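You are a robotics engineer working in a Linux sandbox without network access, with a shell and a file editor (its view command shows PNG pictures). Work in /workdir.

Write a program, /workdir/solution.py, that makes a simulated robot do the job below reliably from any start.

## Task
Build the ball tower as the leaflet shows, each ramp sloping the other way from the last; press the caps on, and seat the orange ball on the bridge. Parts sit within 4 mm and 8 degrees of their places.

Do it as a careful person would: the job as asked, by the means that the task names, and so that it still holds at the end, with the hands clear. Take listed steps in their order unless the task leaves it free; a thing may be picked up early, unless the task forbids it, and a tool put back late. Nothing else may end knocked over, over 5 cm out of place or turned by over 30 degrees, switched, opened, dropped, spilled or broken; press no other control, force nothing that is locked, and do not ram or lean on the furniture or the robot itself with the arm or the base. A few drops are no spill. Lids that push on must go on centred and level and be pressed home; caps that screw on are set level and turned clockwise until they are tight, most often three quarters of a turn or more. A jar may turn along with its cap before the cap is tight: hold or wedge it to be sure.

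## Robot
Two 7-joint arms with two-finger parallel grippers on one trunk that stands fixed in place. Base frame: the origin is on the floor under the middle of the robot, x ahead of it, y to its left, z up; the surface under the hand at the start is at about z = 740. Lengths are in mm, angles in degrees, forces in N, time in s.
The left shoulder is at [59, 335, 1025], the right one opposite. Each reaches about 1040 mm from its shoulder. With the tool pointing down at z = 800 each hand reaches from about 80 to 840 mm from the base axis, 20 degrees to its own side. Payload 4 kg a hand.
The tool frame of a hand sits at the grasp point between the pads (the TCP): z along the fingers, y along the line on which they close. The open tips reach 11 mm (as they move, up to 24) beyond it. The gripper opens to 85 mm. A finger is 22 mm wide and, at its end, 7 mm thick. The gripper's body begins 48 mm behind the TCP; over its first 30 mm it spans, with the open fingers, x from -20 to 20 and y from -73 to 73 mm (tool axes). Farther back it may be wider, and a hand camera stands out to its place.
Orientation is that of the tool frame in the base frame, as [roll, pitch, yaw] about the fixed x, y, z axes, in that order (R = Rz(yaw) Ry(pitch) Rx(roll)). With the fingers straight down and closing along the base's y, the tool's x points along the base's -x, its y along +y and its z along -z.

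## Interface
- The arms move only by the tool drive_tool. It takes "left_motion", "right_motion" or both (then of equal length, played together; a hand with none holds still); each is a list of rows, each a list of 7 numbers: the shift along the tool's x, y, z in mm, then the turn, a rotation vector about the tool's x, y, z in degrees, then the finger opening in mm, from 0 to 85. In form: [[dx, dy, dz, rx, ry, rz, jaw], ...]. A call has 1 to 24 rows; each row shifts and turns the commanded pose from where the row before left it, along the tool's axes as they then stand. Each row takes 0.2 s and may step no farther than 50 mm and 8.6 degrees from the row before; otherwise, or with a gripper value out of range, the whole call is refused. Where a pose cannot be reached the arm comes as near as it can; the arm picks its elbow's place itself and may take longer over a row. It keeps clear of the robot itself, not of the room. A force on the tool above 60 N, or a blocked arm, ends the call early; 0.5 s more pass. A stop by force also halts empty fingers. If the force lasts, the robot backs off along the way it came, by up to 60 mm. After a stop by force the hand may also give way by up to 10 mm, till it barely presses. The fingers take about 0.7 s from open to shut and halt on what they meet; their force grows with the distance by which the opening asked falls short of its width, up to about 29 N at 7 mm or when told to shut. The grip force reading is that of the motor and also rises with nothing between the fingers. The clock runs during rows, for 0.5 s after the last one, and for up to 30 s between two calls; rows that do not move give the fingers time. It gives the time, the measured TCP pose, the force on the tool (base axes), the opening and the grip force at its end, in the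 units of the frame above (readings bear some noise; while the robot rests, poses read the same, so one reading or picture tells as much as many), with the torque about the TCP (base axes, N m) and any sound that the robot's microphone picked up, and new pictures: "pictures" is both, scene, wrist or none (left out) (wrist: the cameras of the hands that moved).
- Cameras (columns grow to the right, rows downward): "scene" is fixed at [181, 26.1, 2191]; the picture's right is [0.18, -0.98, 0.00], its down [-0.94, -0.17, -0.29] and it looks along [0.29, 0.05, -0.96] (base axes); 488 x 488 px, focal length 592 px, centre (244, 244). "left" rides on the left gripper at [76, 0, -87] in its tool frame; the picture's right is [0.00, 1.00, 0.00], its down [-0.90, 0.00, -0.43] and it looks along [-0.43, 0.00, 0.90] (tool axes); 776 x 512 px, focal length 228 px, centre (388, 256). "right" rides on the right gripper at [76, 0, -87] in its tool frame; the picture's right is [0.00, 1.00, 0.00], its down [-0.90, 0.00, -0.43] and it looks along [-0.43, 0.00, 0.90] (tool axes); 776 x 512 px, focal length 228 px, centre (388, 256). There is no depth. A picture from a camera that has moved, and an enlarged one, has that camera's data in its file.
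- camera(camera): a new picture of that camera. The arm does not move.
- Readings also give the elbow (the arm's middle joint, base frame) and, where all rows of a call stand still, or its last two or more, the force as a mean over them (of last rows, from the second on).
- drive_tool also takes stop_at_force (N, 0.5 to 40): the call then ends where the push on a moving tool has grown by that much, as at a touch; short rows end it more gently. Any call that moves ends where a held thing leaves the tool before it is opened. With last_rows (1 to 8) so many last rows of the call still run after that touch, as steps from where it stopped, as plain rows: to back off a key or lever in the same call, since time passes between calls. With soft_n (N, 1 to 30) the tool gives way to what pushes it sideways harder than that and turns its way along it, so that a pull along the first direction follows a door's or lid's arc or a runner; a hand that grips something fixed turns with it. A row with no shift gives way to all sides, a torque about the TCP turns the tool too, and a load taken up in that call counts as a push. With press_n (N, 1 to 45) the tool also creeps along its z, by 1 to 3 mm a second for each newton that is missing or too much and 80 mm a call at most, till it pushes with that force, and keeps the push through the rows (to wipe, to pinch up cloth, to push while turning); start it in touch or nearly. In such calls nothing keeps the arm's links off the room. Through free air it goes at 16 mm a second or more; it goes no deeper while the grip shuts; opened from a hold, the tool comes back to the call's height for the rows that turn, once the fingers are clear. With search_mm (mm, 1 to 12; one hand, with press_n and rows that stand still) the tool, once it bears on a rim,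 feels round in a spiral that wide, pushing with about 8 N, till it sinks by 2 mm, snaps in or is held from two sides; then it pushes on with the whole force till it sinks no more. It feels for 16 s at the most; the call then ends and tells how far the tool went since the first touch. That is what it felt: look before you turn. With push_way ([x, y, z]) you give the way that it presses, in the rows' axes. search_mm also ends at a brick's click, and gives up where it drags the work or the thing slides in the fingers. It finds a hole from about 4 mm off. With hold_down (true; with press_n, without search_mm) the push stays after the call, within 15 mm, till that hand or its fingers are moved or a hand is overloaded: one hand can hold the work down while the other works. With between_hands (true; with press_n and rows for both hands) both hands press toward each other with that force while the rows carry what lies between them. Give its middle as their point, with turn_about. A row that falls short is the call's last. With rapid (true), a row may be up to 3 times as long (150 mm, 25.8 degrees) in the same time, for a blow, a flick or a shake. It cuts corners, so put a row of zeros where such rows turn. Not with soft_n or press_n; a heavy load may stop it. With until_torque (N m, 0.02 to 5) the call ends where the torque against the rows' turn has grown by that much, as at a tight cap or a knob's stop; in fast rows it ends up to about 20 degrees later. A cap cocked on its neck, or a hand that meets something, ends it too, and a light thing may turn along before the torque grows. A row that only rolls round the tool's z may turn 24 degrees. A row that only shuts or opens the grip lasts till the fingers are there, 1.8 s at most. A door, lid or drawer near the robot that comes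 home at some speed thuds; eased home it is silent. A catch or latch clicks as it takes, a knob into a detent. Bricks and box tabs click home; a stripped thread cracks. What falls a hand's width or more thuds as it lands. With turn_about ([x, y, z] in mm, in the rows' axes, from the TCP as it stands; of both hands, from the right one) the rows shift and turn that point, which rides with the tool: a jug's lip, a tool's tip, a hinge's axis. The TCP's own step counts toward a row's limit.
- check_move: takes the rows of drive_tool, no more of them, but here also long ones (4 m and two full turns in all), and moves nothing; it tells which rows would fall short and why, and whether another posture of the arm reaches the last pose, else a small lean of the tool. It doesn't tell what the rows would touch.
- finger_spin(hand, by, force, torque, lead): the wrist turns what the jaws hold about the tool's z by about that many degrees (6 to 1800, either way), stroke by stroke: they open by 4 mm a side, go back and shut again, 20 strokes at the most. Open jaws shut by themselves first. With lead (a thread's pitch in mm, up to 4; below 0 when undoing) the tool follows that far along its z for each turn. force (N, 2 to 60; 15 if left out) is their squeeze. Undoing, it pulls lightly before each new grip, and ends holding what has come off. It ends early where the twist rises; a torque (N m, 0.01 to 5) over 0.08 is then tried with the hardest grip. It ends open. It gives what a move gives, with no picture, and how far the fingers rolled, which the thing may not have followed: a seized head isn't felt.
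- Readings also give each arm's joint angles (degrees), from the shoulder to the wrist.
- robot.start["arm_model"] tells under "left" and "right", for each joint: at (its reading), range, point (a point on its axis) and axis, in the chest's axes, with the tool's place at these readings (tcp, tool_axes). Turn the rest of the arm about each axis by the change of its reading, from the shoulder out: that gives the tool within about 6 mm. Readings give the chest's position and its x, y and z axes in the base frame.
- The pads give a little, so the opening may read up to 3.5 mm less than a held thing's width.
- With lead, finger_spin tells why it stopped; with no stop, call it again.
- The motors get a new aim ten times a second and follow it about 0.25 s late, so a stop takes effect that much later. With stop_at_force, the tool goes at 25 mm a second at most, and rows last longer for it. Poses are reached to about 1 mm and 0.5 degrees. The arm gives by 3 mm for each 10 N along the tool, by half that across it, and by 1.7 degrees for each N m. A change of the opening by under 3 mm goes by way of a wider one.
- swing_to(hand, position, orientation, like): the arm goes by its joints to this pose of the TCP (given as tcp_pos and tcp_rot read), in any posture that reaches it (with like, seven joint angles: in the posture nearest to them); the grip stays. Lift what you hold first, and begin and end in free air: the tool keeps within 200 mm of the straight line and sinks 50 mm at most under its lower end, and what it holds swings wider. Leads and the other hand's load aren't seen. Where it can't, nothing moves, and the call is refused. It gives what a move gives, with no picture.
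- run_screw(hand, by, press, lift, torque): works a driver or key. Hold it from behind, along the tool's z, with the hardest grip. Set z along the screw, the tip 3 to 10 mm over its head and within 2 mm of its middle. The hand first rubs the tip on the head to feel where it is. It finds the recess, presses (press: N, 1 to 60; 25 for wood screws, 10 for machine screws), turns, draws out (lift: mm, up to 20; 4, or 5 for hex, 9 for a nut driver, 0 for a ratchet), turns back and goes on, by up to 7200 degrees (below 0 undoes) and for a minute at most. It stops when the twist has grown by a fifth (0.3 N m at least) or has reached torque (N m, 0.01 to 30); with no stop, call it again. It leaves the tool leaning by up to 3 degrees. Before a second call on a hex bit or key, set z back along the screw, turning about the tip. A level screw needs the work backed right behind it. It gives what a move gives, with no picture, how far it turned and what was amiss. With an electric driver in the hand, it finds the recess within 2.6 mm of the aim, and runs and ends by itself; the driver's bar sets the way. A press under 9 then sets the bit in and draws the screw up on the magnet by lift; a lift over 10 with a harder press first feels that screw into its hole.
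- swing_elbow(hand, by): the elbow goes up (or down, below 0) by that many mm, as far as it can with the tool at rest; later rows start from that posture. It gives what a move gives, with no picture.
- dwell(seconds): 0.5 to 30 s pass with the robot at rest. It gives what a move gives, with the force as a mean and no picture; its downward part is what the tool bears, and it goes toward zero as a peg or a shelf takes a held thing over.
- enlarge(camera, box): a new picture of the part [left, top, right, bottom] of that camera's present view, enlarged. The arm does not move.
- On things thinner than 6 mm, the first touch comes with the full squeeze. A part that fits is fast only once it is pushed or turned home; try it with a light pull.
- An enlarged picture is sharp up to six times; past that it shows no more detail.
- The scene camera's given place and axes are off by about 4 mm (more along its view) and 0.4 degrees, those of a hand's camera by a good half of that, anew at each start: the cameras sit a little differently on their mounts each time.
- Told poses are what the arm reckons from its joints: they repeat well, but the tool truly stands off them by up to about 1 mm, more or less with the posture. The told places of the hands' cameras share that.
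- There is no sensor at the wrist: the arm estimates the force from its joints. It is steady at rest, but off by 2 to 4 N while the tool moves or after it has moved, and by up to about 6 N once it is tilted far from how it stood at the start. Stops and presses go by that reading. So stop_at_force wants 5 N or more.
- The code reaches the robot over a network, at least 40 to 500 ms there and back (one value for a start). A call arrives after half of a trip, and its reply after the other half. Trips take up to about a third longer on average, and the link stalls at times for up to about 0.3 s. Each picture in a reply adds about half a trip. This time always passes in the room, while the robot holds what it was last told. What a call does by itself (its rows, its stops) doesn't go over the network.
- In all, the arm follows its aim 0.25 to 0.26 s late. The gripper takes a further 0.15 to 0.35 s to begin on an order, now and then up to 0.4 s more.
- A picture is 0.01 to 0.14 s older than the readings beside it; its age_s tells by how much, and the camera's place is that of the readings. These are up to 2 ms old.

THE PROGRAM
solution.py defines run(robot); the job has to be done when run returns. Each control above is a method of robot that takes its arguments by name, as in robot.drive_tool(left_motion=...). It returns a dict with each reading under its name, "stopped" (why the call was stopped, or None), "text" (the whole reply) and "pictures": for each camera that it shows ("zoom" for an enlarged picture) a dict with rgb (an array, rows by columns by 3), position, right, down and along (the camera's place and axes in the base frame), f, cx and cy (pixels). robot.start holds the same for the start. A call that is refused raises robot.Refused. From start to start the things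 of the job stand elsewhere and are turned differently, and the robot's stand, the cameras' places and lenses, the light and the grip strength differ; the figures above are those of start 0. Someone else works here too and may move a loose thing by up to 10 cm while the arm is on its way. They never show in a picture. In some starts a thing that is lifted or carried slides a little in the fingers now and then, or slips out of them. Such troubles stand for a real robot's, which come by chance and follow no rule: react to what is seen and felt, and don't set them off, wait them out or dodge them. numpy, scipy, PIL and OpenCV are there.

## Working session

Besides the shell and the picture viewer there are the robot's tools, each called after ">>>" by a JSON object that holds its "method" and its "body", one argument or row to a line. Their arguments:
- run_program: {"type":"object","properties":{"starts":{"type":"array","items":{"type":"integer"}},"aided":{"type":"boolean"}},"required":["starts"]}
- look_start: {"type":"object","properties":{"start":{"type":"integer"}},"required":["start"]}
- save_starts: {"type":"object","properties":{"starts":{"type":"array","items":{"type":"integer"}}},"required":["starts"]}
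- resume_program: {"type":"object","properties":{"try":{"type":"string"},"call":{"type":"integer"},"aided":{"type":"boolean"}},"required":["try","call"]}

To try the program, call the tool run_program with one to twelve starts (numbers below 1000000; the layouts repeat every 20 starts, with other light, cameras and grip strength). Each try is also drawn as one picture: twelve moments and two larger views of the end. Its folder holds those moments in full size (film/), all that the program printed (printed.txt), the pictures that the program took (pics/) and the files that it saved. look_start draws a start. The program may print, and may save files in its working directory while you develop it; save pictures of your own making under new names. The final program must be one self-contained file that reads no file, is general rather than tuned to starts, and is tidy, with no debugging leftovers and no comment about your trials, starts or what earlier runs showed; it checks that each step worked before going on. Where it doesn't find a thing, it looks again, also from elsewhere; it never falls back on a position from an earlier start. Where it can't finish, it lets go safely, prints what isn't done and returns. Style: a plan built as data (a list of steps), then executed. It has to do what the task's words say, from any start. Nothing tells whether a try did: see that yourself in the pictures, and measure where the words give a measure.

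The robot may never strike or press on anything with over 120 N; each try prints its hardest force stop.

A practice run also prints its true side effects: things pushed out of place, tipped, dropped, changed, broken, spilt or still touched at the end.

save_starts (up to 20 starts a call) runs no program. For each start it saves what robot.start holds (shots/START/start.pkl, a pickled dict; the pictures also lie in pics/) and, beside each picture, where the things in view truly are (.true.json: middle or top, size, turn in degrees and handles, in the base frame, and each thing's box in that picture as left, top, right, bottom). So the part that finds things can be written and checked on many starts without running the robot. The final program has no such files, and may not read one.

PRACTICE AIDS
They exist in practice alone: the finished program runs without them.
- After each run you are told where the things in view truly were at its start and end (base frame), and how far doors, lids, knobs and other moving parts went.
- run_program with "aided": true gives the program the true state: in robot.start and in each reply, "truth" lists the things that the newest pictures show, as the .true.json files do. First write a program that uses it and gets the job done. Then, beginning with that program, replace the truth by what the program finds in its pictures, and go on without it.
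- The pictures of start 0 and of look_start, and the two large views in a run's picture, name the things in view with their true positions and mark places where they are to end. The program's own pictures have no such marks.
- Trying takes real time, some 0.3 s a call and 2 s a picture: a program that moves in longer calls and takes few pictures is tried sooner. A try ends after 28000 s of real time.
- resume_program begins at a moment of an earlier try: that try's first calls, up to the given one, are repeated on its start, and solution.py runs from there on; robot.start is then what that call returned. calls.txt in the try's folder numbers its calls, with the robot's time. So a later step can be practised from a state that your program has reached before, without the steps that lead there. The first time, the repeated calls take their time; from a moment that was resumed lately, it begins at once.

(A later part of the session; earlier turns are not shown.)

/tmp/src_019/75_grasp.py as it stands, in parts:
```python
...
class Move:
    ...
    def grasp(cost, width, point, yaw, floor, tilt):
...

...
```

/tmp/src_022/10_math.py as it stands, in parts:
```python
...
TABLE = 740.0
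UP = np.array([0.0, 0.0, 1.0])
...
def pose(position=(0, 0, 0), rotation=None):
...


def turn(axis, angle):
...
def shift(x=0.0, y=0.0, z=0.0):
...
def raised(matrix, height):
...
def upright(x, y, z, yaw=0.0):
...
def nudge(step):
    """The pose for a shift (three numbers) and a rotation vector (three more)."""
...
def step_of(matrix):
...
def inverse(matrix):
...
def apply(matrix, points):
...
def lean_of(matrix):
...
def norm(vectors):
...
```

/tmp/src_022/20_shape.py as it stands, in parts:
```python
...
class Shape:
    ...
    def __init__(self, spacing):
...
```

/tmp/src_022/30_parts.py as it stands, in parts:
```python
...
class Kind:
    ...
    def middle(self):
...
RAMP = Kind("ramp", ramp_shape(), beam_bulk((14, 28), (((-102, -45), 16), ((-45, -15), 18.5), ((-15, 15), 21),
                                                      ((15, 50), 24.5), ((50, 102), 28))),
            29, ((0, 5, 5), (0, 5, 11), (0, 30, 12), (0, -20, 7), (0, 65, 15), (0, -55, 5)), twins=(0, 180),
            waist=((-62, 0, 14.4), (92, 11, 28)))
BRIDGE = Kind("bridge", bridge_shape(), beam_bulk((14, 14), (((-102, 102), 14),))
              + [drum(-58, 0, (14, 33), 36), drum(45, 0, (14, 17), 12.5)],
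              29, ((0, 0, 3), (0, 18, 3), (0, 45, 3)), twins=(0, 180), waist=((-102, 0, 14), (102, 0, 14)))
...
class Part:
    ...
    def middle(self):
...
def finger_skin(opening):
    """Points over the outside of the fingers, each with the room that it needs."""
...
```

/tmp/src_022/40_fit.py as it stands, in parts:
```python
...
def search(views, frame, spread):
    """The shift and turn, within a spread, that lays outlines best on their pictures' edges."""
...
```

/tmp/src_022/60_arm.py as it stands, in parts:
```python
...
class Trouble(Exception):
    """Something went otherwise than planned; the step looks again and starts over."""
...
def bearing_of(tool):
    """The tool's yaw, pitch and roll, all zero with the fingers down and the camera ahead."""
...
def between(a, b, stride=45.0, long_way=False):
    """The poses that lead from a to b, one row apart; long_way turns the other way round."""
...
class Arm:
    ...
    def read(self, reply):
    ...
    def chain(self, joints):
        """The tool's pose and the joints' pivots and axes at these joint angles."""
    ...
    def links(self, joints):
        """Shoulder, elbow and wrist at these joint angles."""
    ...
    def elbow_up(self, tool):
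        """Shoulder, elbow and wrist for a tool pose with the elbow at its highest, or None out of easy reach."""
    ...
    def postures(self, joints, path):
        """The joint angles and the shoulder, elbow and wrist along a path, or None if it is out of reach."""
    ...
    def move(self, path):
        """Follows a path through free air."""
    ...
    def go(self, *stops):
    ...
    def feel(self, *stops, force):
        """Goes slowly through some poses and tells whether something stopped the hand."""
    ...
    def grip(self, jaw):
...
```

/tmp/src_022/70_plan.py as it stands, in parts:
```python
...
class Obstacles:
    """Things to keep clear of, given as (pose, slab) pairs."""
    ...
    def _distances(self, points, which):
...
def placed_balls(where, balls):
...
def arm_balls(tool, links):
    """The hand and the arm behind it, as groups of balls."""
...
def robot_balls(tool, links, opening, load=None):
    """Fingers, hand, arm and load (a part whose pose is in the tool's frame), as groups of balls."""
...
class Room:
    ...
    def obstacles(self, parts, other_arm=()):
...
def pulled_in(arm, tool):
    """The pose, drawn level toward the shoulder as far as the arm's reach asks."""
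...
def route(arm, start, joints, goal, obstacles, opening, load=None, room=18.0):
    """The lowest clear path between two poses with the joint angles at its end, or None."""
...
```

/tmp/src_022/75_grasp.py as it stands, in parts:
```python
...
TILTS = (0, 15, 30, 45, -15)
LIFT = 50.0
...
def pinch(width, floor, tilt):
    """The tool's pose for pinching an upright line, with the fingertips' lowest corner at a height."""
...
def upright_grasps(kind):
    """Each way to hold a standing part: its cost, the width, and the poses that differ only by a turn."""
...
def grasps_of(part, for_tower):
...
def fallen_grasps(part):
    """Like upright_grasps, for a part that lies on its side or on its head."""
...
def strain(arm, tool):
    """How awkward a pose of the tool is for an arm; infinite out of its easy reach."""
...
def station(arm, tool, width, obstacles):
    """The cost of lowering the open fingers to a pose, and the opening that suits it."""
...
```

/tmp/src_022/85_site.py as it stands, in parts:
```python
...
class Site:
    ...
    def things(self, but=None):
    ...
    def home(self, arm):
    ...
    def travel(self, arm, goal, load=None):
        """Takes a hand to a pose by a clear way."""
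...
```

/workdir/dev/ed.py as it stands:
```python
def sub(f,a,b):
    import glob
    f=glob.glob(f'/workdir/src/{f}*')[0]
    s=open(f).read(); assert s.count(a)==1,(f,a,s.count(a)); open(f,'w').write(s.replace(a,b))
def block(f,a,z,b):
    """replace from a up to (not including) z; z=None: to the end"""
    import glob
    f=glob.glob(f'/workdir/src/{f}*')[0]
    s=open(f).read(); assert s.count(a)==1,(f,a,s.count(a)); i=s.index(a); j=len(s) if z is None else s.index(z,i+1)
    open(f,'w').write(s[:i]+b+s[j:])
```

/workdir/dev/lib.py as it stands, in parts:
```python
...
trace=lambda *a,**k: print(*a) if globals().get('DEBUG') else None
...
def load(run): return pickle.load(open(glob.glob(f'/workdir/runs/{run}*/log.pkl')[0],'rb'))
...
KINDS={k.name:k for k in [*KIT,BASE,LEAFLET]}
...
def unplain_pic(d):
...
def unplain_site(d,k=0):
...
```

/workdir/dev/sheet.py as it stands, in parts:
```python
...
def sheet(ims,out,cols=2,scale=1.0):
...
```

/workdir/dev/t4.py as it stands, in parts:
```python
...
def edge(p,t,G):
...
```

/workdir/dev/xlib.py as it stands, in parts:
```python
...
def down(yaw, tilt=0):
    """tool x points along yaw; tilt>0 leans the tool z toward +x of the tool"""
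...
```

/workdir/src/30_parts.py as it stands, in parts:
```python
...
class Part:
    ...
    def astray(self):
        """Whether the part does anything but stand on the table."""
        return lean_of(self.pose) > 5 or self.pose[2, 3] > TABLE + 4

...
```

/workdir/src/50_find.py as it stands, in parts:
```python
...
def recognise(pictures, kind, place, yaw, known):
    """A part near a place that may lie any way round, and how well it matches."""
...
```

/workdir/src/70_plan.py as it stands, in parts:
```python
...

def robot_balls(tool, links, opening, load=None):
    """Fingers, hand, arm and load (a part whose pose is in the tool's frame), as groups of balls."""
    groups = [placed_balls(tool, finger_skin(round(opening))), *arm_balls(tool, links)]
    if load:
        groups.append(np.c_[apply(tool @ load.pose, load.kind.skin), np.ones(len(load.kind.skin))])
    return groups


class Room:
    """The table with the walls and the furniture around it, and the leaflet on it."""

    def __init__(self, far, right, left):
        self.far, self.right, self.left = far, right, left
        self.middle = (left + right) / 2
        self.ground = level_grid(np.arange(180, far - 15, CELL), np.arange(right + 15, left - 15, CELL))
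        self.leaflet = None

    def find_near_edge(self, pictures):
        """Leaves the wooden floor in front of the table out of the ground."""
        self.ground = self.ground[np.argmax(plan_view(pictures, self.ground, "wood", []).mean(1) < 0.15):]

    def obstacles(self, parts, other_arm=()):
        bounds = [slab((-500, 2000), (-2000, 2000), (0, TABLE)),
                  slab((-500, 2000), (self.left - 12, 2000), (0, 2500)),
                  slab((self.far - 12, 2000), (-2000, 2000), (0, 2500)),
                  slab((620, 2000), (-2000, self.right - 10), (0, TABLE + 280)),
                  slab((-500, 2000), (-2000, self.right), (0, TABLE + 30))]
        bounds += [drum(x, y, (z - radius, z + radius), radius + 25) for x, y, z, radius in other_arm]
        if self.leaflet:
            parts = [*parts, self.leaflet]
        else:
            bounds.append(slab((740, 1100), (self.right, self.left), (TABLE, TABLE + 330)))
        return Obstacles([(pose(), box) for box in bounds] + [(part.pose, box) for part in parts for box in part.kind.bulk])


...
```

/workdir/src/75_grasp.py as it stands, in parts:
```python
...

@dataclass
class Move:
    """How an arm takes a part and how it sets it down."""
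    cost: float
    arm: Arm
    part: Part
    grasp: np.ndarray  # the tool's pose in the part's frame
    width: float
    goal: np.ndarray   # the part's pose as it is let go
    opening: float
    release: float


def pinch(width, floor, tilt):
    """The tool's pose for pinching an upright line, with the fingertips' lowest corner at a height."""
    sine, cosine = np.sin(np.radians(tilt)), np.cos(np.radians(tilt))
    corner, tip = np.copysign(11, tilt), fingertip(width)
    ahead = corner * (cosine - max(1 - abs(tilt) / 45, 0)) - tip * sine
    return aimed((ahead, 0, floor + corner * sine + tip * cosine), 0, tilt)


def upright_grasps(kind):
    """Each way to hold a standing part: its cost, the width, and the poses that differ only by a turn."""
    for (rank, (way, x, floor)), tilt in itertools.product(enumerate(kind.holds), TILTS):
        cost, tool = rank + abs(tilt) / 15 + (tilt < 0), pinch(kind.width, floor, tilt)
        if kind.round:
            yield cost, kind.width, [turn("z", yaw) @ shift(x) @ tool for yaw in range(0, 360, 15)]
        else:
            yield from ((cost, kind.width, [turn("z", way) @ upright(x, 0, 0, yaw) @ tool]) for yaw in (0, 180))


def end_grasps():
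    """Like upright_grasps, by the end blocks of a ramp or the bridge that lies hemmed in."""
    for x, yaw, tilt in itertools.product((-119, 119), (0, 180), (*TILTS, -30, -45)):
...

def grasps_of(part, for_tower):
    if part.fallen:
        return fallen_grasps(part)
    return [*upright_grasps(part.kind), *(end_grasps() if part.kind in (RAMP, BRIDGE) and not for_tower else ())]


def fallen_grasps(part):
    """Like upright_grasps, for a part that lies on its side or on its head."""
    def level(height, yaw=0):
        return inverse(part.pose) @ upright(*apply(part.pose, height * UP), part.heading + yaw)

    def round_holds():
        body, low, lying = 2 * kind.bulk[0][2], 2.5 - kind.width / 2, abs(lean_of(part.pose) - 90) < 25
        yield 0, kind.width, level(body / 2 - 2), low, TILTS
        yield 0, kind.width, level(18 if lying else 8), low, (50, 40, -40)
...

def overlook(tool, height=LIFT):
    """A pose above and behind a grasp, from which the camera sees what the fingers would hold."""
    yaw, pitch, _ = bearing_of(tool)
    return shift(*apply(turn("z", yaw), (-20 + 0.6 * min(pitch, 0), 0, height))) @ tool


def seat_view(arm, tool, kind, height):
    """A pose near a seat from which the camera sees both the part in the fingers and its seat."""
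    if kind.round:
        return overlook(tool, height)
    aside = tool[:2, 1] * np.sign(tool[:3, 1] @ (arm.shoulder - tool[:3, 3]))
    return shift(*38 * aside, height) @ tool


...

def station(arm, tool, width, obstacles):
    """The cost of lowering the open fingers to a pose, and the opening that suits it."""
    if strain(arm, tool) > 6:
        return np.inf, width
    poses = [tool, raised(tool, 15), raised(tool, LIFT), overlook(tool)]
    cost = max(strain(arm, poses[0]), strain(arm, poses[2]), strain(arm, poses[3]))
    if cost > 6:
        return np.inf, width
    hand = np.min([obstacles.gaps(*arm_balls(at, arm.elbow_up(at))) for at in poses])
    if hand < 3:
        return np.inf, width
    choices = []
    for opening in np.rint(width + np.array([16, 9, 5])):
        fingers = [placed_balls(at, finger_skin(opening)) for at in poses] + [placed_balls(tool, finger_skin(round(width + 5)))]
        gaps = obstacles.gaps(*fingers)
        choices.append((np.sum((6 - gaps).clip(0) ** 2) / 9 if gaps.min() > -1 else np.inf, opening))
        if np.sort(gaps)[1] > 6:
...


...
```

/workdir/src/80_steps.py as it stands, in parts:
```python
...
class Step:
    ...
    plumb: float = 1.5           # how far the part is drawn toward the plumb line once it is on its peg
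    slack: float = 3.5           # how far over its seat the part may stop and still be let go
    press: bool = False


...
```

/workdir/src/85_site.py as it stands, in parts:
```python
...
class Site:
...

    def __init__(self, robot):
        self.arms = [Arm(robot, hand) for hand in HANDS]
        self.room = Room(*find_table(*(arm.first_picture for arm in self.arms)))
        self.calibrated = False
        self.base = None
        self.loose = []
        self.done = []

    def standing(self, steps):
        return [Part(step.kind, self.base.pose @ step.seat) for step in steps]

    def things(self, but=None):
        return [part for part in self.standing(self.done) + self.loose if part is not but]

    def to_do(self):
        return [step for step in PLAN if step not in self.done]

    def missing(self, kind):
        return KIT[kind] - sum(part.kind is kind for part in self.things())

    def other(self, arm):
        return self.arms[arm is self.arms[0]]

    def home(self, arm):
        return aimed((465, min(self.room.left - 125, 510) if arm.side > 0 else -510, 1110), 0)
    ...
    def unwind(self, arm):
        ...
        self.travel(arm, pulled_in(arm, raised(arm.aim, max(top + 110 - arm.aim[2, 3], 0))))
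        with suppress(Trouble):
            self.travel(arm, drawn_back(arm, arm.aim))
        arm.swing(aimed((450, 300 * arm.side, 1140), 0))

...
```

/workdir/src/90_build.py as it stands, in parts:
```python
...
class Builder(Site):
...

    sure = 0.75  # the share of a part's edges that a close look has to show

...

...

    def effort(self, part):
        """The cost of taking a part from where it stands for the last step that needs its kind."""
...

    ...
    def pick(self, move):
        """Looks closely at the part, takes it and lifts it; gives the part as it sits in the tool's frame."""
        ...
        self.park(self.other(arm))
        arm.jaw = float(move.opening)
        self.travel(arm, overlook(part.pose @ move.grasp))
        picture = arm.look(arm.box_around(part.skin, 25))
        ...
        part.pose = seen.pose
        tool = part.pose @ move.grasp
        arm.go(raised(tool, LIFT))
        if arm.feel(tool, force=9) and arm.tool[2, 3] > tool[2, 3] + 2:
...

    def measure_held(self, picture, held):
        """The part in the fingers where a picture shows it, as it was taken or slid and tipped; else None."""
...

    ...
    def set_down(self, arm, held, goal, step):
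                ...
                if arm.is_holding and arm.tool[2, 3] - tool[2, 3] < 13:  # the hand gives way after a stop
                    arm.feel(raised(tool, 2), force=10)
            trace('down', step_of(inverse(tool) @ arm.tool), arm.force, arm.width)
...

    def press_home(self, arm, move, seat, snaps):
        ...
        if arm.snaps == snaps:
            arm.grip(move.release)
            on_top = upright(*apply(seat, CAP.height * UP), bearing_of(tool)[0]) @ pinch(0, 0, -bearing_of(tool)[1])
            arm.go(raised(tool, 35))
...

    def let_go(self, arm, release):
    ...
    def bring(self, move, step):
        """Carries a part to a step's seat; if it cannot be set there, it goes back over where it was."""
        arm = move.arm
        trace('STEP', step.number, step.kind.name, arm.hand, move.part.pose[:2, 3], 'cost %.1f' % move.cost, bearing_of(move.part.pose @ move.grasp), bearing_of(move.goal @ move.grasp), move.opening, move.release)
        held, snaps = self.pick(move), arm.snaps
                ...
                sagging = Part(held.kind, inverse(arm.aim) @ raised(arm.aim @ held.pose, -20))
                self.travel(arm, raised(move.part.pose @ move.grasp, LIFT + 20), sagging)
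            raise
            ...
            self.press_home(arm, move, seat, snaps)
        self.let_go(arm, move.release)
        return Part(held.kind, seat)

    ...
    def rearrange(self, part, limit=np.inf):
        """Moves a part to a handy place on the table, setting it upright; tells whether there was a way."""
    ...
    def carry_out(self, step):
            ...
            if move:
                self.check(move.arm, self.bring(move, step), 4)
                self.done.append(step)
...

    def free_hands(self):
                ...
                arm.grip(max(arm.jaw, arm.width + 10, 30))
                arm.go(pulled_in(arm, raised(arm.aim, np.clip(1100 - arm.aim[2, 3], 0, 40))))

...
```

```bash
cd /workdir; cat > dev/t29.py <<'E'
exec(open('/workdir/dev/lib.py').read())
# nearest things to the hand at a stop: RUN:start:call:hand:dumpcall
for a in sys.argv[1:]:
    r,s,c,hand,dc=a.split(':'); d=f'/workdir/runs/{r}_start{s}'
    S=pickle.load(open(d+'/d%03d.pkl'%int(dc),'rb'))[1]; B=unplain_site(S,int(s))
    L={e[0]:e for e in pickle.load(open(d+'/truth.pkl','rb'))}
    for cc in (int(c)-1,int(c)):
        e=L[cc][2]; tool=pose(e[hand+'_tcp_pos'],Rotation.from_euler('xyz',e[hand+'_tcp_rot'],degrees=True).as_matrix()); w=e[hand+'_grip_width']
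        print(a,cc,tool[:3,3],bearing_of(tool),w)
    arm=B.arms[hand=='right']; links=arm.links(np.array(e[hand+'_joint angles']))
    out=[]
    for part in B.things():
        o=Obstacles([(part.pose,b) for b in part.kind.bulk])
        for nm,g in zip(('fing','hand','arm'),robot_balls(tool,links,w)):
            D=(o._distances(g[:,:3],slice(None))-g[:,3]).min(0); i=D.argmin()
            out.append((D[i],part.kind.name,part.middle.round(),nm,apply(inverse(tool),g[i,:3]).round()))
    for x in sorted(out,key=lambda x:x[0])[:4]: print('   %.1f'%x[0],*x[1:])
E
python3 dev/t29.py 023:190:326:right:322 023:190:563:left:558 023:185:489:right:483 023:190:298:left:293; grep -h "^\s*\(326\|563\) " runs/023_start190/calls.txt | cut -c1-300; python3 - <<'E'
import sys,cv2,re
sys.path.insert(0,'dev')
from sheet import sheet
T=open('runs/023_start190/trace.txt').read()
print(re.findall(r'c\d+ pick (?:ramp|red).*',T)[4:12])
L=[('023_start185',86),('023_start185',95),('023_start190',28),('023_start190',47)]+[('023_start190',int(n)) for n in re.findall(r'c(?:29\d|32\d|36\d|52\d|56\d) pick.*\[p(\d+)',T)]
sheet([cv2.imread(f'runs/{r}/p{n:03d}.jpg')[...,::-1] for r,n in L],'v/a.png',cols=3,scale=.6)
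E
```

```text
023:190:326:right:322 325 [ 559.  -115.5  836.7] [ -0.2 -44.7   0.5] 39.6
023:190:326:right:322 326 [ 558.4 -114.9  835.6] [ -0.8 -45.    1. ] 39.6
   -1.0 ramp [590.  -5. 817.] fing [  6. -27.  23.]
   21.5 yellow pillar [ 593. -120.  784.] fing [ 0. 20. 23.]
   48.1 base [545.  -6. 755.] fing [-11.  20.  23.]
   48.8 catch pad [518. -45. 769.] fing [-11. -27.  23.]
023:190:563:left:558 562 [ 559.9 -114.2  838.8] [ -0.  -45.2   0.1] 39.2
023:190:563:left:558 563 [ 560.2 -114.5  838.7] [  0.2 -45.2   0.3] 39.2
   0.2 ramp [590.  -5. 817.] fing [  6. -20.  23.]
   3.8 ramp [590.  -5. 861.] fing [ 11. -27.  11.]
   4.7 red pillar [ 593. -120.  839.] fing [11. 20. 23.]
   17.3 blue pillar [ 593. -120.  876.] fing [ 20.  20. -15.]
023:185:489:right:483 488 [516.5  26.6 839.4] [150.1  15.9  -0.5] 30.4
023:185:489:right:483 489 [517.2  27.4 799.7] [150.1  15.9  -0.4] 30.8
   0.6 catch pad [529. -23. 769.] fing [ -6. -16.  24.]
   5.8 run-out [577.  54. 774.] fing [-11.  16.  24.]
   13.3 base [557.  15. 755.] fing [ 11. -23.  24.]
   27.5 ramp [602.  15. 905.] hand [ -46.   -0. -105.]
023:190:298:left:293 297 [443.9 135.2 830.8] [ 90.1 -15.1   0.1] 37.6
023:190:298:left:293 298 [445.  135.3 784.8] [ 90.2 -15.1  -0.1] 37.6
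   -1.0 ramp [448. 138. 763.] fing [-11. -19.  23.]
   -0.7 base [545.  -6. 755.] fing [-11.  23.  23.]
   14.7 bridge [414. 292. 757.] fing [ 11. -23.  23.]
   56.3 blue pillar [587. 110. 832.] fing [-11.  70. -62.]
326 846.6 s drive_tool
563 1527.3 s drive_tool
['c183 pick ramp [ 0.1 -0.  -0.3] match 0.91 [p25]', 'c221 pick ramp [ 0.3  0.1 -0.2] match 0.94 [p35]', 'c250 pick red pillar [-0.4 -0.  -0.3] match 0.97 [p41]', 'c296 pick ramp [0.  0.2 0.5] match 0.92 [p54]', 'c324 pick red pillar [-0.4 -1.  -1. ] match 1.00 [p64]', 'c363 pick ramp [ 0.1 -0.1  0.4] match 0.92 [p77]', 'c416 pick red pillar [-0.   0.2 -0.3] match 0.98 [p96]', 'c430 pick ramp [ 0.4 -0.1 -0.3] match 0.87 [p99]']
```

View /workdir/v/a.png

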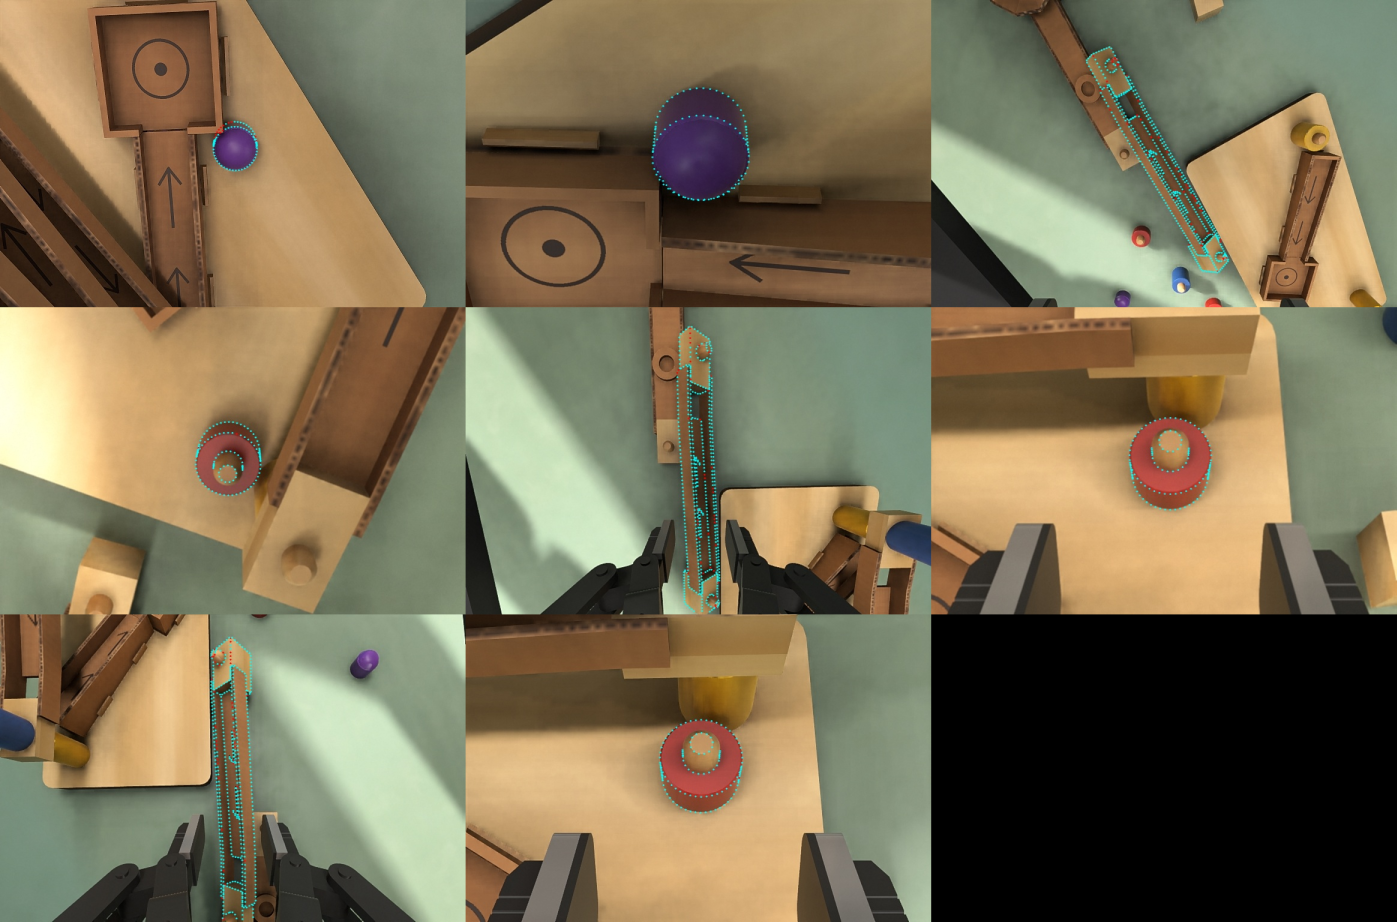

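```bash
cd /workdir; cat > /tmp/t.py <<'E'
import glob,re,collections,numpy as np
np.set_printoptions(precision=1,suppress=True,linewidth=200)
S=collections.defaultdict(list);O=collections.defaultdict(list);Z=collections.defaultdict(list)
for f in sorted(glob.glob('/workdir/runs/01[689]*/trace.txt')+glob.glob('/workdir/runs/02*/trace.txt')):
    k=None
    for l in open(f):
        m=re.search(r'STEP (\d+) (.*) (left|right)',l)
        if m: k=m[2] if m[1]!='0' else None
        m=re.search(r' down \[(.*?)\]',l)
        if m and k: v=np.array(m[1].split(),float); pit=0; S[k].append(-v[2])
        m=re.search(r' placed \[(.*?)\] off (\S+)',l)
        if m and k: O[k].append(float(m[2])); Z[k].append(np.array(m[1].split(),float)[2])
for k in S: print(k,len(S[k]),'down',np.percentile(S[k],[5,50]),np.sort(S[k])[-8:],'off',np.median(O[k]),np.sort(O[k])[-6:],'z',np.median(Z[k]),np.sort(Z[k])[-4:])
E
python3 /tmp/t.py; grep -n "AFTER\|c55[0-9] \|c56[0-9] \|c57[0-9] " runs/023_start190/trace.txt | grep -v "cand\|view" | cut -c1-150 | tail -12; sed -n '/^56[0-9] /p' runs/023_start190/calls.txt; python3 - <<'E'
import pickle,numpy as np
L=pickle.load(open('/workdir/runs/023_start190/truth.pkl','rb'))
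for c,t,r in L:
    if 558<=c<=570: print(c,np.round(r.get('left_tcp_pos',0)),r.get('left_grip_width'),[(x['name'][:8],np.round(x['middle'])) for x in t if 'ramp' in x['name']][:4])
E
```

```text
catch pad 17 down [-1.  -0.3] [-0.2 -0.2 -0.1 -0.1 -0.1 -0.   0.1  3. ] off 0.8 [1.1 1.2 1.5 1.5 1.6 2. ] z -0.4 [-0.2 -0.1 -0.1  0.1]
run-out 17 down [-1.  -0.5] [-0.5 -0.4 -0.3 -0.3 -0.1 -0.1  0.3  2.8] off 1.15 [1.9 2.  2.1 2.1 2.2 2.7] z -0.4 [-0.   0.   0.   0.4]
yellow pillar 34 down [-1.1 -0.2] [0.2 0.3 0.5 0.5 0.6 0.8 1.1 1.6] off 0.9 [1.7 1.7 1.8 2.2 2.4 2.8] z -0.9 [-0.   0.2  0.2  1.1]
ramp 65 down [-1.2 -0.5] [ 0.  -0.   0.1  0.1  0.1  0.3  0.3  1. ] off 1.4 [3.3 3.4 3.6 3.9 3.9 9.8] z -0.6 [0.1 0.3 0.3 4.1]
blue pillar 64 down [-1.9 -0.9] [-0.4 -0.4 -0.4 -0.3 -0.2 -0.1  0.1  0.1] off 1.6 [3.  3.  3.  3.  3.1 3.2] z -1.3 [-0.3 -0.3 -0.2  0.1]
red pillar 64 down [-1.6 -0.9] [-0.3 -0.3 -0.2 -0.2 -0.2 -0.1  0.   0.9] off 1.6 [2.4 2.4 2.4 2.6 2.7 2.8] z -1.3 [-0.5 -0.5 -0.4 -0.1]
bridge 13 down [-0.9 -0.6] [-0.6 -0.6 -0.6 -0.5 -0.5 -0.5 -0.2  0. ] off 0.9 [1.2 1.3 1.4 1.5 1.6 2.3] z -0.25 [ 0.  -0.   0.   0.2]
cap 39 down [-0.6  0.9] [ 9.9 10.  10.1 10.3 10.4 10.5 10.8 11.1] off 1.3 [1.9 1.9 2.1 2.2 2.2 2.8] z -1.1 [-0.6 -0.4 -0.2 -0. ]
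ball 10 down [-1.6 -0.7] [-1.2 -0.9 -0.7 -0.7 -0.6 -0.5 -0.3  0.5] off 2.05 [2.6 2.6 2.6 2.8 3.5 4.8] z -1.85 [-0.8 -0.8 -0.7 -0.1]
550:2067 c558   recognise red pillar [ 567.9 -115.1  772.3] 0 1 0.98 [p122]
551:2067 c558   recognise red pillar [ 567.9 -115.1  772.3] 0 1 0.98 [p123]
552:2067 c558   dump 
553:2067 c558 stock 8 14 
554:2067 c558 audit 9 red pillar 0.93 [-0.4  0.9 -1.3 -0.1 -0.   0. ] 
555:2067 c558 audit 9 blue pillar 0.90 [ 0.2  0.6 -0.8  0.   0.1  0. ] 
556:2067 c558 audit 2 run-out 0.78 [0.2 0.2 0.1 0.  0.1 0.3] 
557:2067 c558 audit 2 catch pad 0.83 [ 0.2  0.4  0.3  0.  -0.1 -0.2] 
564:2072 c558 STEP 0 red pillar left [ 568.1 -115.1] cost 22.7 [ -0.  -45.6   0. ] [-90. -45.   0.] 39.0 39.0 
565:2085 c561 pick red pillar [ 1.  -0.1  0.4] match 0.99 [p130]
566:2091 c563   ! drive_tool stopped in row 3 (left hand): the force on the tool changed by as much as w None t 
567:2091 c563 TROUBLE the fingers met something on the way down to the red pillar 
560 1523.5 s drive_tool
561 1523.9 s enlarge
562 1525.8 s drive_tool
563 1527.3 s drive_tool
564 1528.7 s drive_tool
565 1530.0 s drive_tool
566 1531.6 s drive_tool
567 1537.2 s drive_tool
568 1538.3 s drive_tool
569 1541.9 s drive_toolTraceback (most recent call last):
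  File "<stdin>", line 4, in <module>
KeyError: 'middle'
```

```bash
cd /workdir; cat > /tmp/e.py <<'E'
exec(open('/workdir/dev/ed.py').read())
block('75','@dataclass\nclass Move:','def pinch(','''@dataclass
class Station:
    """A pose of the tool at a part or a seat, and how the open fingers get there."""
    cost: float
    tool: np.ndarray
    opening: float
    slanted: bool


@dataclass
class Move:
    """How an arm takes a part and how it sets it down."""
    cost: float
    arm: Arm
    part: Part
    width: float
    start: Station
    end: Station

    def __post_init__(self):
        self.grasp = inverse(self.part.pose) @ self.start.tool  # the tool's pose in the part's frame
        self.goal = self.end.tool @ inverse(self.grasp)         # the part's pose as it is let go

    @property
    def tool(self):
        return self.part.pose @ self.grasp

    @property
    def above(self):
        return above(self.tool, self.start.slanted)


''')
block('75','def upright_grasps(kind):','def fallen_grasps(part):','''def upright_grasps(kind, holds, width, tilts, extra=0):
    """Each way to hold a standing part: its cost, the width, and the poses that differ only by a turn."""
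    for (rank, (way, x, floor)), tilt in itertools.product(enumerate(holds), tilts):
        cost, tool = extra + rank + abs(tilt) / 15 + (tilt < 0), pinch(width, floor, tilt)
        if kind.round:
            yield cost, width, [turn("z", yaw) @ shift(x) @ tool for yaw in range(0, 360, 15)]
        else:
            yield from ((cost, width, [turn("z", way) @ upright(x, 0, 0, yaw) @ tool]) for yaw in (0, 180))


''')
sub('75','''def overlook(tool, height=LIFT):''','''def grasps_of(part, for_tower):
    """A part that only goes to the open table may also be held by an end block or by the pads' edge."""
    kind = part.kind
    yield from fallen_grasps(part) if part.fallen else upright_grasps(kind, kind.holds, kind.width, TILTS)
    if not part.fallen and not for_tower:
        if kind in (RAMP, BRIDGE):
            yield from upright_grasps(kind, [(0, x, 4) for x in (-119, 119)], 23, (*TILTS, -30, -45), 10)
        elif kind.round:
            yield from upright_grasps(kind, [(0, x, kind.holds[0][2]) for x in (-7, 7)], kind.width, (0, 15, -15), 2)


def overlook(tool, height=LIFT):''')
sub('75','''def seat_view(arm''','''def above(tool, slanted):
    """Where the way to a grasp begins: straight over it, or behind it to get under an overhang."""
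    return overlook(tool) if slanted else raised(tool, LIFT)


def seat_view(arm''')
block('75','def station(arm',None,'''def station(arm, tool, width, obstacles, slanted):
    """How the open fingers best come to a pose, or None."""
    if strain(arm, tool) > 6:
        return None
    stops = [tool, above(tool, slanted), overlook(tool)]
    cost = max(strain(arm, at) for at in stops)
    hand = -1 if cost > 6 else np.min([obstacles.gaps(*arm_balls(at, arm.elbow_up(at))) for at in stops])
    if hand < 3:
        return None
    way = stops + [shift(*share * (stops[1] - tool)[:3, 3]) @ tool for share in (0.25, 0.5, 0.75)]
    choices = []
    for opening in np.rint(width + np.array([16, 9, 5])):
        gaps = obstacles.gaps(np.vstack([placed_balls(at, finger_skin(opening)) for at in way]),
                              placed_balls(tool, finger_skin(round(width + 5))))
        if gaps.min() > -1:
            choices.append((np.sum((6 - gaps).clip(0) ** 2 / 9 + 4 * (1.5 - gaps).clip(0)), opening))
        if np.sort(gaps)[1] > 6:
            break
    if not choices:
        return None
    tightness, opening = min(choices)
    return Station(cost + tightness + (max(15 - hand, 0) / 6) ** 2 + slanted, tool, opening, slanted)


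def best_stations(arm, tools, width, obstacles, may_slant=False):
    stations = [station(arm, tool, width, obstacles, slanted) for tool in tools for slanted in {False, may_slant}]
    return sorted(filter(None, stations), key=lambda station: station.cost)[:4]


def holds_within_reach(arm, parts, obstacles, for_tower=False):
    """Each way of holding that an arm can use on one of some standing parts of a kind, or on one fallen part."""
    for cost, width, grasps in grasps_of(parts[0], for_tower):
        starts = [(part, start) for part in parts
                  for start in best_stations(arm, [part.pose @ grasp for grasp in grasps], width, obstacles, part.astray)]
        if starts:
            yield cost, width, grasps[0], starts


def moves(arm, parts, seat, obstacles):
    """The ways for an arm to bring one of some parts to a seat."""
    for cost, width, hold, starts in holds_within_reach(arm, parts, obstacles, seat[2, 3] > TABLE + 18):
        drop = max(TABLE + 2 - apply(seat @ hold, finger_skin(round(width + 6))[:, :3])[:, 2].min(), 0)
        yaws = range(0, 360, 15) if parts[0].kind.round and lean_of(seat) < 30 else [0]
        tools = [upright(*seat[:3, 3] + drop * UP, yaw) @ shift(*-seat[:3, 3]) @ seat @ hold for yaw in yaws]
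        for (part, start), end in itertools.product(starts, best_stations(arm, tools, width, obstacles)):
            way = norm(step_of(inverse(start.tool) @ end.tool)[3:])
            yield Move(cost + start.cost + end.cost + drop + way / 200, arm, part, width, start, end)


''')
sub('30','return lean_of(self.pose) > 5 or self.pose[2, 3] > TABLE + 4','return bool(lean_of(self.pose) > 5 or self.pose[2, 3] > TABLE + 4)')
block('70','def robot_balls(','class Room:','''def load_balls(tool, load):
    """A part whose pose is given in the tool's frame, as a group of balls."""
    return np.c_[apply(tool @ load.pose, load.kind.skin), np.ones(len(load.kind.skin))]


def robot_balls(tool, links, opening, load=None):
    """Fingers, hand, arm and load, as groups of balls."""
    groups = [placed_balls(tool, finger_skin(round(opening))), *arm_balls(tool, links)]
    return groups + [load_balls(tool, load)] if load else groups


''')
block('90','    sure = 0.75','    def effort(','''    def __init__(self, robot):
        super().__init__(robot)
        self.sure = 0.75  # the share of a part's edges that a close look has to show
        self.misses = []  # the tool's poses at grasps that failed

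    def choose(self, parts, seat, things, hover=30):
        """The easiest way among some things to bring one of the parts to a seat, or None."""
        def cost(move):
            return move.cost + 10 * sum(norm(step_of(inverse(miss) @ move.tool)) < 10 for miss in self.misses)

        options = sorted((move for arm in self.arms for move in moves(arm, parts, seat, self.obstacles(arm, things))), key=cost)
        return next((move for move in options[:6] + options[6:60:5] if self.is_feasible(move, things, hover)), None)

    def is_feasible(self, move, things, hover):
        arm, end, load = move.arm, move.end.tool, Part(move.part.kind, inverse(move.grasp))
        others = self.obstacles(arm, [thing for thing in things if thing is not move.part])
        if others.gaps(*(load_balls(at, load) for at in between(move.tool, move.above, 12))).min() < -4:
            return False
        there = route(arm, arm.aim, arm.joints, overlook(move.tool), self.obstacles(arm, things), move.start.opening)
        lifted = there and arm.postures(there[1], [move.above, move.tool, move.above])
        across = lifted and route(arm, move.above, lifted[-1][0], seat_view(arm, end, load.kind, hover), others, move.width, load)
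        return bool(across and arm.postures(across[1], [raised(end, 15), end, raised(end, LIFT), overlook(end)]))

''')
sub('90','''        arm.jaw = float(move.opening)
        self.travel(arm, overlook(part.pose @ move.grasp))''','''        arm.jaw = float(move.start.opening)
        self.travel(arm, overlook(move.tool))''')
block('90','        tool = part.pose @ move.grasp\n','    def measure_held','''        arm.go(move.above)
        if not arm.feel(move.tool, force=9) or arm.tool[2, 3] < move.tool[2, 3] + 2:
            arm.grip(0)
        trace('width', arm.width)
        if not arm.is_holding or not -4.5 < arm.width - move.width < 3:
            self.misses.append(move.tool)
            arm.grip(move.start.opening)
            arm.go(move.above)
            raise Trouble(f"the fingers did not get hold of the {part.kind.name}")
        self.loose.remove(part)
        lag = step_of(inverse(arm.tool) @ move.tool) * (1, 0, 1, 0, 1, 0)  # the jaws centre the part in the other ways
        arm.go(move.above)
        return Part(part.kind, nudge(lag) @ inverse(move.grasp))

''')
sub('90','arm.feel(raised(tool, 2), force=10)','arm.feel(raised(tool, min(step.slack - 2, 2)), force=10)')
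sub('80','slack: float = 3.5 ','slack: float = 2.2 ')
sub('90','            arm.grip(move.release)\n','            arm.grip(move.end.opening)\n')
sub('90','self.let_go(arm, move.release)','self.let_go(arm, move.end.opening)')
sub('90','bearing_of(move.part.pose @ move.grasp), bearing_of(move.goal @ move.grasp), move.opening, move.release)','bearing_of(move.tool), bearing_of(move.end.tool), move.start.opening, move.end.opening, "slanted" * move.start.slanted, move.grasp[:3, 3])')
sub('90','raised(move.part.pose @ move.grasp, LIFT + 20), sagging','raised(move.above, 20), sagging')
sub('90','self.bring(move, step), 4)','self.bring(move, step), 5.5)')
sub('90','''                arm.go(pulled_in(arm, raised(arm.aim, np.clip(1100 - arm.aim[2, 3], 0, 40))))''','''                with suppress(Trouble):
                    self.travel(arm, pulled_in(arm, raised(arm.aim, np.clip(1100 - arm.aim[2, 3], 0, 40))))''')
E
python3 /tmp/e.py
cat > dev/t24.py <<'E'
exec(open('/workdir/dev/lib.py').read())
# offline rearrange: RUN:start:call of a recognise dump
def fake(move):
    print('   MOVE',move.arm.hand,'%.1f'%move.cost,'w%.0f'%move.width,'open',move.start.opening,'st %.1f'%move.start.cost,move.start.slanted,move.grasp[:3,3].round(),bearing_of(move.tool).round(),bearing_of(move.end.tool).round(),move.goal[:3,3].round(),round(lean_of(move.goal)),'%.0fs'%(time.time()-t),flush=True)
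def at_home(B):
    for a in B.arms:
        p=a.postures(a.joints,between(a.chain(a.joints)[0],B.home(a),20)); a.aim=a.tool=B.home(a)
        if p: a.joints=p[-1][0]
if __name__=='__main__':
  for a in sys.argv[1:]:
    r,s,c=a.split(':'); s=int(s); c=int(c)
    P,S,name,place,yaw=pickle.load(open(f'/workdir/runs/{r}_start{s}/d{c:03d}.pkl','rb')); P=[unplain_pic(p) for p in P]; B=unplain_site(S,s); at_home(B)
    part,sc=recognise(P,KINDS[name],place,yaw,B.things()); print(a,name,part.middle.round(),round(part.heading),round(lean_of(part.pose)),'%.2f'%sc,len(B.done))
    B.loose.append(part); B.shift_to=fake; t=time.time()
    B.rearrange(part) or print('   NONE','%.0fs'%(time.time()-t))
E
python3 dev/t24.py 023:185:483 023:190:293 023:190:558 021:178:423 > /tmp/a.txt 2>&1 & python3 dev/t24.py 023:190:286 021:174:433 020:169:259 020:169:326 020:166:248; wait; cat /tmp/a.txt
```

```text
023:190:286 ramp [448. 138. 763.] -90 44 0.88 7
   MOVE left 52.5 w32 open 37.0 st 32.0 False [  3. -15.  29.] [ 90. -15.  -0.] [-80. -10. -45.] [310. 222. 750.] 0 9s
021:174:433 bridge [552.  13. 756.] -168 0 0.90 17
   MOVE right 16.7 w23 open 28.0 st 4.4 False [-119.   -0.   29.] [12.  0. -0.] [180.   0.   0.] [415. 110. 740.] 0 6s
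020:169:259 red pillar [ 522. -110.  751.] 46 90 0.85 10
   MOVE left 7.7 w16 open 21.0 st 2.8 False [-33.   3.   8.] [-44. -15.  -0.] [ 45. -15.  -0.] [ 424. -132.  751.] 90 56s
020:169:326 blue pillar [343.  28. 771.] -211 89 0.88 12
   MOVE left 11.0 w30 open 35.0 st 5.8 False [-32.   6.  15.] [ 59. -30.  -0.] [ 45. -30.  -1.] [ 429. -137.  751.] 90 19s
020:166:248 red pillar [ 518. -139.  752.] -265 89 0.85 13
   MOVE left 5.9 w23 open 28.0 st 3.4 False [-15.  -0.  30.] [-85. -50.  -0.] [-75.  39.  -0.] [415.  69. 740.] 0 4s
023:185:483 cap [521.  26. 770.] 0 0 0.97 19
   MOVE right 16.1 w21 open 30.0 st 9.6 False [-7.  7. 29.] [135.  15.  -0.] [75. 15.  0.] [415.   8. 740.] 0 27s
023:190:293 red pillar [ 568. -115.  773.] 0 0 0.96 7
   MOVE right 10.0 w23 open 28.0 st 5.3 True [-9.  3. 28.] [-15. -45.   0.] [ 90. -45.   0.] [345.  82. 740.] 0 32s
023:190:558 red pillar [ 568. -115.  772.] 0 1 0.98 14
   MOVE left 14.1 w23 open 28.0 st 9.4 True [-9.  3. 28.] [-15. -46.   0.] [-90. -45.   0.] [415. -58. 740.] 0 7s
021:178:423 cap [441. 191. 750.] 12 149 0.96 18
   MOVE right 11.5 w21 open 26.0 st 2.0 False [-9. -0. -6.] [12.  0. -0.] [135. -59.   1.] [422.  96. 756.] 90 10s
```

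```bash
cd /workdir; grep -A70 "DROP cap" runs/023_start189/trace.txt | grep -v "cand\|view\|audit" | cut -c1-185 | head -40; for s in 186 187 188 189; do echo $s; grep "DROP \|STEP 0\|recog\|left the tool" runs/023_start$s/trace.txt | awk '!/recognise/ || (++n%3==0)' | cut -c1-150; done
```

```text
1198 c392 DROP cap [ 550.5  317.1 1048.1] 10 21 
1207 c398 TROUBLE harness drop 
1239 c415 dump 
1240 c415   find cap [617.1  97.8] 0 like 0.87 match 0.76 
1240 c415   find cap [862.1 404. ] 0 like 0.86 match 0.94 
1241 c415   find ball [800.6 376.8] 0 like 0.78 match 1.00 
1241 c415   find loose ring [742.9 255.9] 0 like 0.81 match 0.98 
1241 c415 stock 4 18 
1243 c415 effort cap [617.1  97.8 750.3] 9.999179819725603 
1249 c415 STEP 0 cap left [617.1  97.8] cost 10.4 [-105.  -45.    0.] [-90. -45.   0.] 30.0 37.0 
1273 c418 pick cap [-1.6 -2.   0. ] match 0.60 [p80]
1273 c418 TROUBLE the cap is not where it was 
1317 c435 dump 
1318 c435   find cap [618.2  97.6] 0 like 0.89 match 0.67 
1318 c435   find cap [862.2 404.5] 0 like 0.81 match 0.93 
1318 c435   find ball [800.8 377. ] 0 like 0.83 match 0.99 
1318 c435   find loose ring [743.5 256.1] 0 like 0.83 match 0.95 
1319 c435   hint cap [618. 100. 751.] 0.0 0.73 
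1319 c435   hint cap [582.  94. 851.] 0.0 0.41 
1353 c443   recognise cap [617.1 101.3 749.3] 74 147 0.97 [p81]
1353 c443   recognise cap [617.1 101.3 749.3] 74 147 0.97 [p82]
1353 c443   recognise cap [617.1 101.3 749.3] 74 147 0.97 [p83]
1353 c443   dump 
1353 c443 stock 4 18 
1367 c443 STEP 0 cap left [615.3  96. ] cost 6.2 [-105.6  -50.     0. ] [-43.2   6.8  -1.3] 26.0 37.0 
1388 c446 pick cap [-0.1 -0.3 -0.4] match 0.91 [p90]
1397 c450 width 20.9 
1412 c454 held [ 1.   0.2 -0.5 -0.   4.2  0. ] 0.95 
1416 c455 down [-0.  -0.8  1.2  0.2  0.1  0.1] [ 1.2 -0.8 -0.1] 20.9 
1421 c459 placed [-0.9 -0.7 -1.7  0.   1.1  1.3] off 2.1 0.88 [p91]
1425 c459 STEP 0 cap right [ 423.4 -122.3] cost 9.9 [135.  40.   0.] [ 75. -50.  -0.] 26.0 37.0 
1435 c462 pick cap [ 1.7 -0.6 -0.8] match 1.00 [p92]
1440 c466 width 20.9 
1450 c470 held [-0.2  0.  -0.5 -0.   0.2  0. ] 1.00 
1455 c471 down [-0.5  1.3  0.6 -0.2 -0.2  0. ] [2.6 0.5 2.9] 20.9 
1461 c475 placed [ 0.5 -2.1 -1.2 -0.1 -0.5  0. ] off 2.4 0.98 [p93]
1466 c475 effort cap [ 487.1 -115.   750.1] 4.503965527215025 
1473 c475 STEP 13 cap left [ 487.1 -115. ] cost 4.4 [-30.   0.  -0.] [-5.3 -0.   0. ] 26.0 26.0 
1487 c478 pick cap [-0.7 -0.3 -0.2] match 0.99 [p94]
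1496 c482 width 20.9 
186
 114 c37 STEP 0 ramp right [ 525.9 -180. ] cost 4.9 [-91.3   0.    0. ] [90.  0.  0.] 38.0 45.0 
 179 c53 STEP 0 red pillar right [687.7 -75.1] cost 4.0 [45. -0. -0.] [45.  0. -0.] 28.0 39.0 
 551 c178 DROP ramp [574.8 125.3 900.8] 10 12 
 651 c208   recognise ramp [568.4 117.  794.8] 89 8 0.93 [p29]
 685 c214 STEP 0 ramp left [570.7 115.9] cost 13.0 [-91.2  -3.4   7. ] [-90.   0.   0.] 34.0 45.0 
 852 c267 DROP red pillar [411.   97.1 837.5] 2 15 
1020 c328 DROP blue pillar [676.8   4.6 965.7] 8 16 
187
  82 c34 STEP 0 ramp left [396.2 343.3] cost 5.2 [-70.7  -0.   -0. ] [-90.   0.   0.] 38.0 45.0 
 335 c131 DROP blue pillar [412.8 110.7 876.8] 7 10 
 402 c162   recognise blue pillar [433.1  35.1 771.9] -165 92 0.86 [p21]
 408 c162 STEP 0 blue pillar right [452.4  40.2] cost 10.9 [-165.2   40.    -0. ] [119.6 -52.    0. ] 28.0 39.0 
 526 c201   recognise blue pillar [432.4  33.6 771.8] -166 89 0.88 [p31]
 531 c201 STEP 0 blue pillar left [451.7  38.6] cost 9.7 [-165.5   40.    -0. ] [-89.9 -49.3   0. ] 28.0 28.0 
 614 c217 STEP 0 ball left [693.5 158.3] cost 4.9 [-30.   0.   0.] [-30.   0.  -0.] 24.0 35.0 
 969 c341 DROP red pillar [ 629.  -114.8  975.6] 12 18 
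1233 c386 DROP ramp [ 447.3 -128.9  841.6] 10 23 
188
 143 c40   recognise ramp [579.1 365.2 759.1] -88 2 0.90 [p3]
 537 c165 DROP blue pillar [ 568.7 -224.2  844.4] 4 18 
 640 c196   recognise ramp [579.1 365.1 758.5] -88 2 0.90 [p31]
 685 c205   recognise blue pillar [ 619.7 -263.1  751.8] 63 89 0.87 [p34]
 695 c205 STEP 0 blue pillar right [ 610.6 -280.9] cost 9.5 [63.1 40.  -0. ] [ 90. -49.   0.] 28.0 39.0 
 853 c258 DROP ramp [561.  295.6 840.3] 4 23 
1073 c335   ! drive_tool stopped in row 10 (right hand): the held thing left the tool; the commanded None e 
1076 c337 TROUBLE the right arm stopped: stopped in row 10 (right hand): the held thing left the tool; the commanded pose is now the measured one 
1401 c437 DROP cap [ 360.7    6.2 1044.3] 16 18 
189
 105 c36 STEP 0 ramp left [517.1 188. ] cost 5.4 [0.5 0.  0. ] [90.  0.  0.] 38.0 45.0 
 170 c59 DROP catch pad [573.4 -29.3 819.9] 6 15 
 287 c89   recognise catch pad [598.2 -25.2 768.7] 20 0 0.97 [p6]
 290 c89 STEP 0 catch pad right [598.2 -25.2] cost 3.5 [20.4 -0.3 -0.2] [90.  0.  0.] 61.0 72.0 
 913 c300 DROP ramp [ 493.4 -131.7  840.7] 10 24 
1198 c392 DROP cap [ 550.5  317.1 1048.1] 10 21 
1249 c415 STEP 0 cap left [617.1  97.8] cost 10.4 [-105.  -45.    0.] [-90. -45.   0.] 30.0 37.0 
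1353 c443   recognise cap [617.1 101.3 749.3] 74 147 0.97 [p83]
1367 c443 STEP 0 cap left [615.3  96. ] cost 6.2 [-105.6  -50.     0. ] [-43.2   6.8  -1.3] 26.0 37.0 
1425 c459 STEP 0 cap right [ 423.4 -122.3] cost 9.9 [135.  40.   0.] [ 75. -50.  -0.] 26.0 37.0 
```

```bash
cd /workdir; cat src/*.py dev/trace.py dev/drop.py > solution.py; python3 -c "import ast;ast.parse(open('solution.py').read())"
```

```text
(no output)
```

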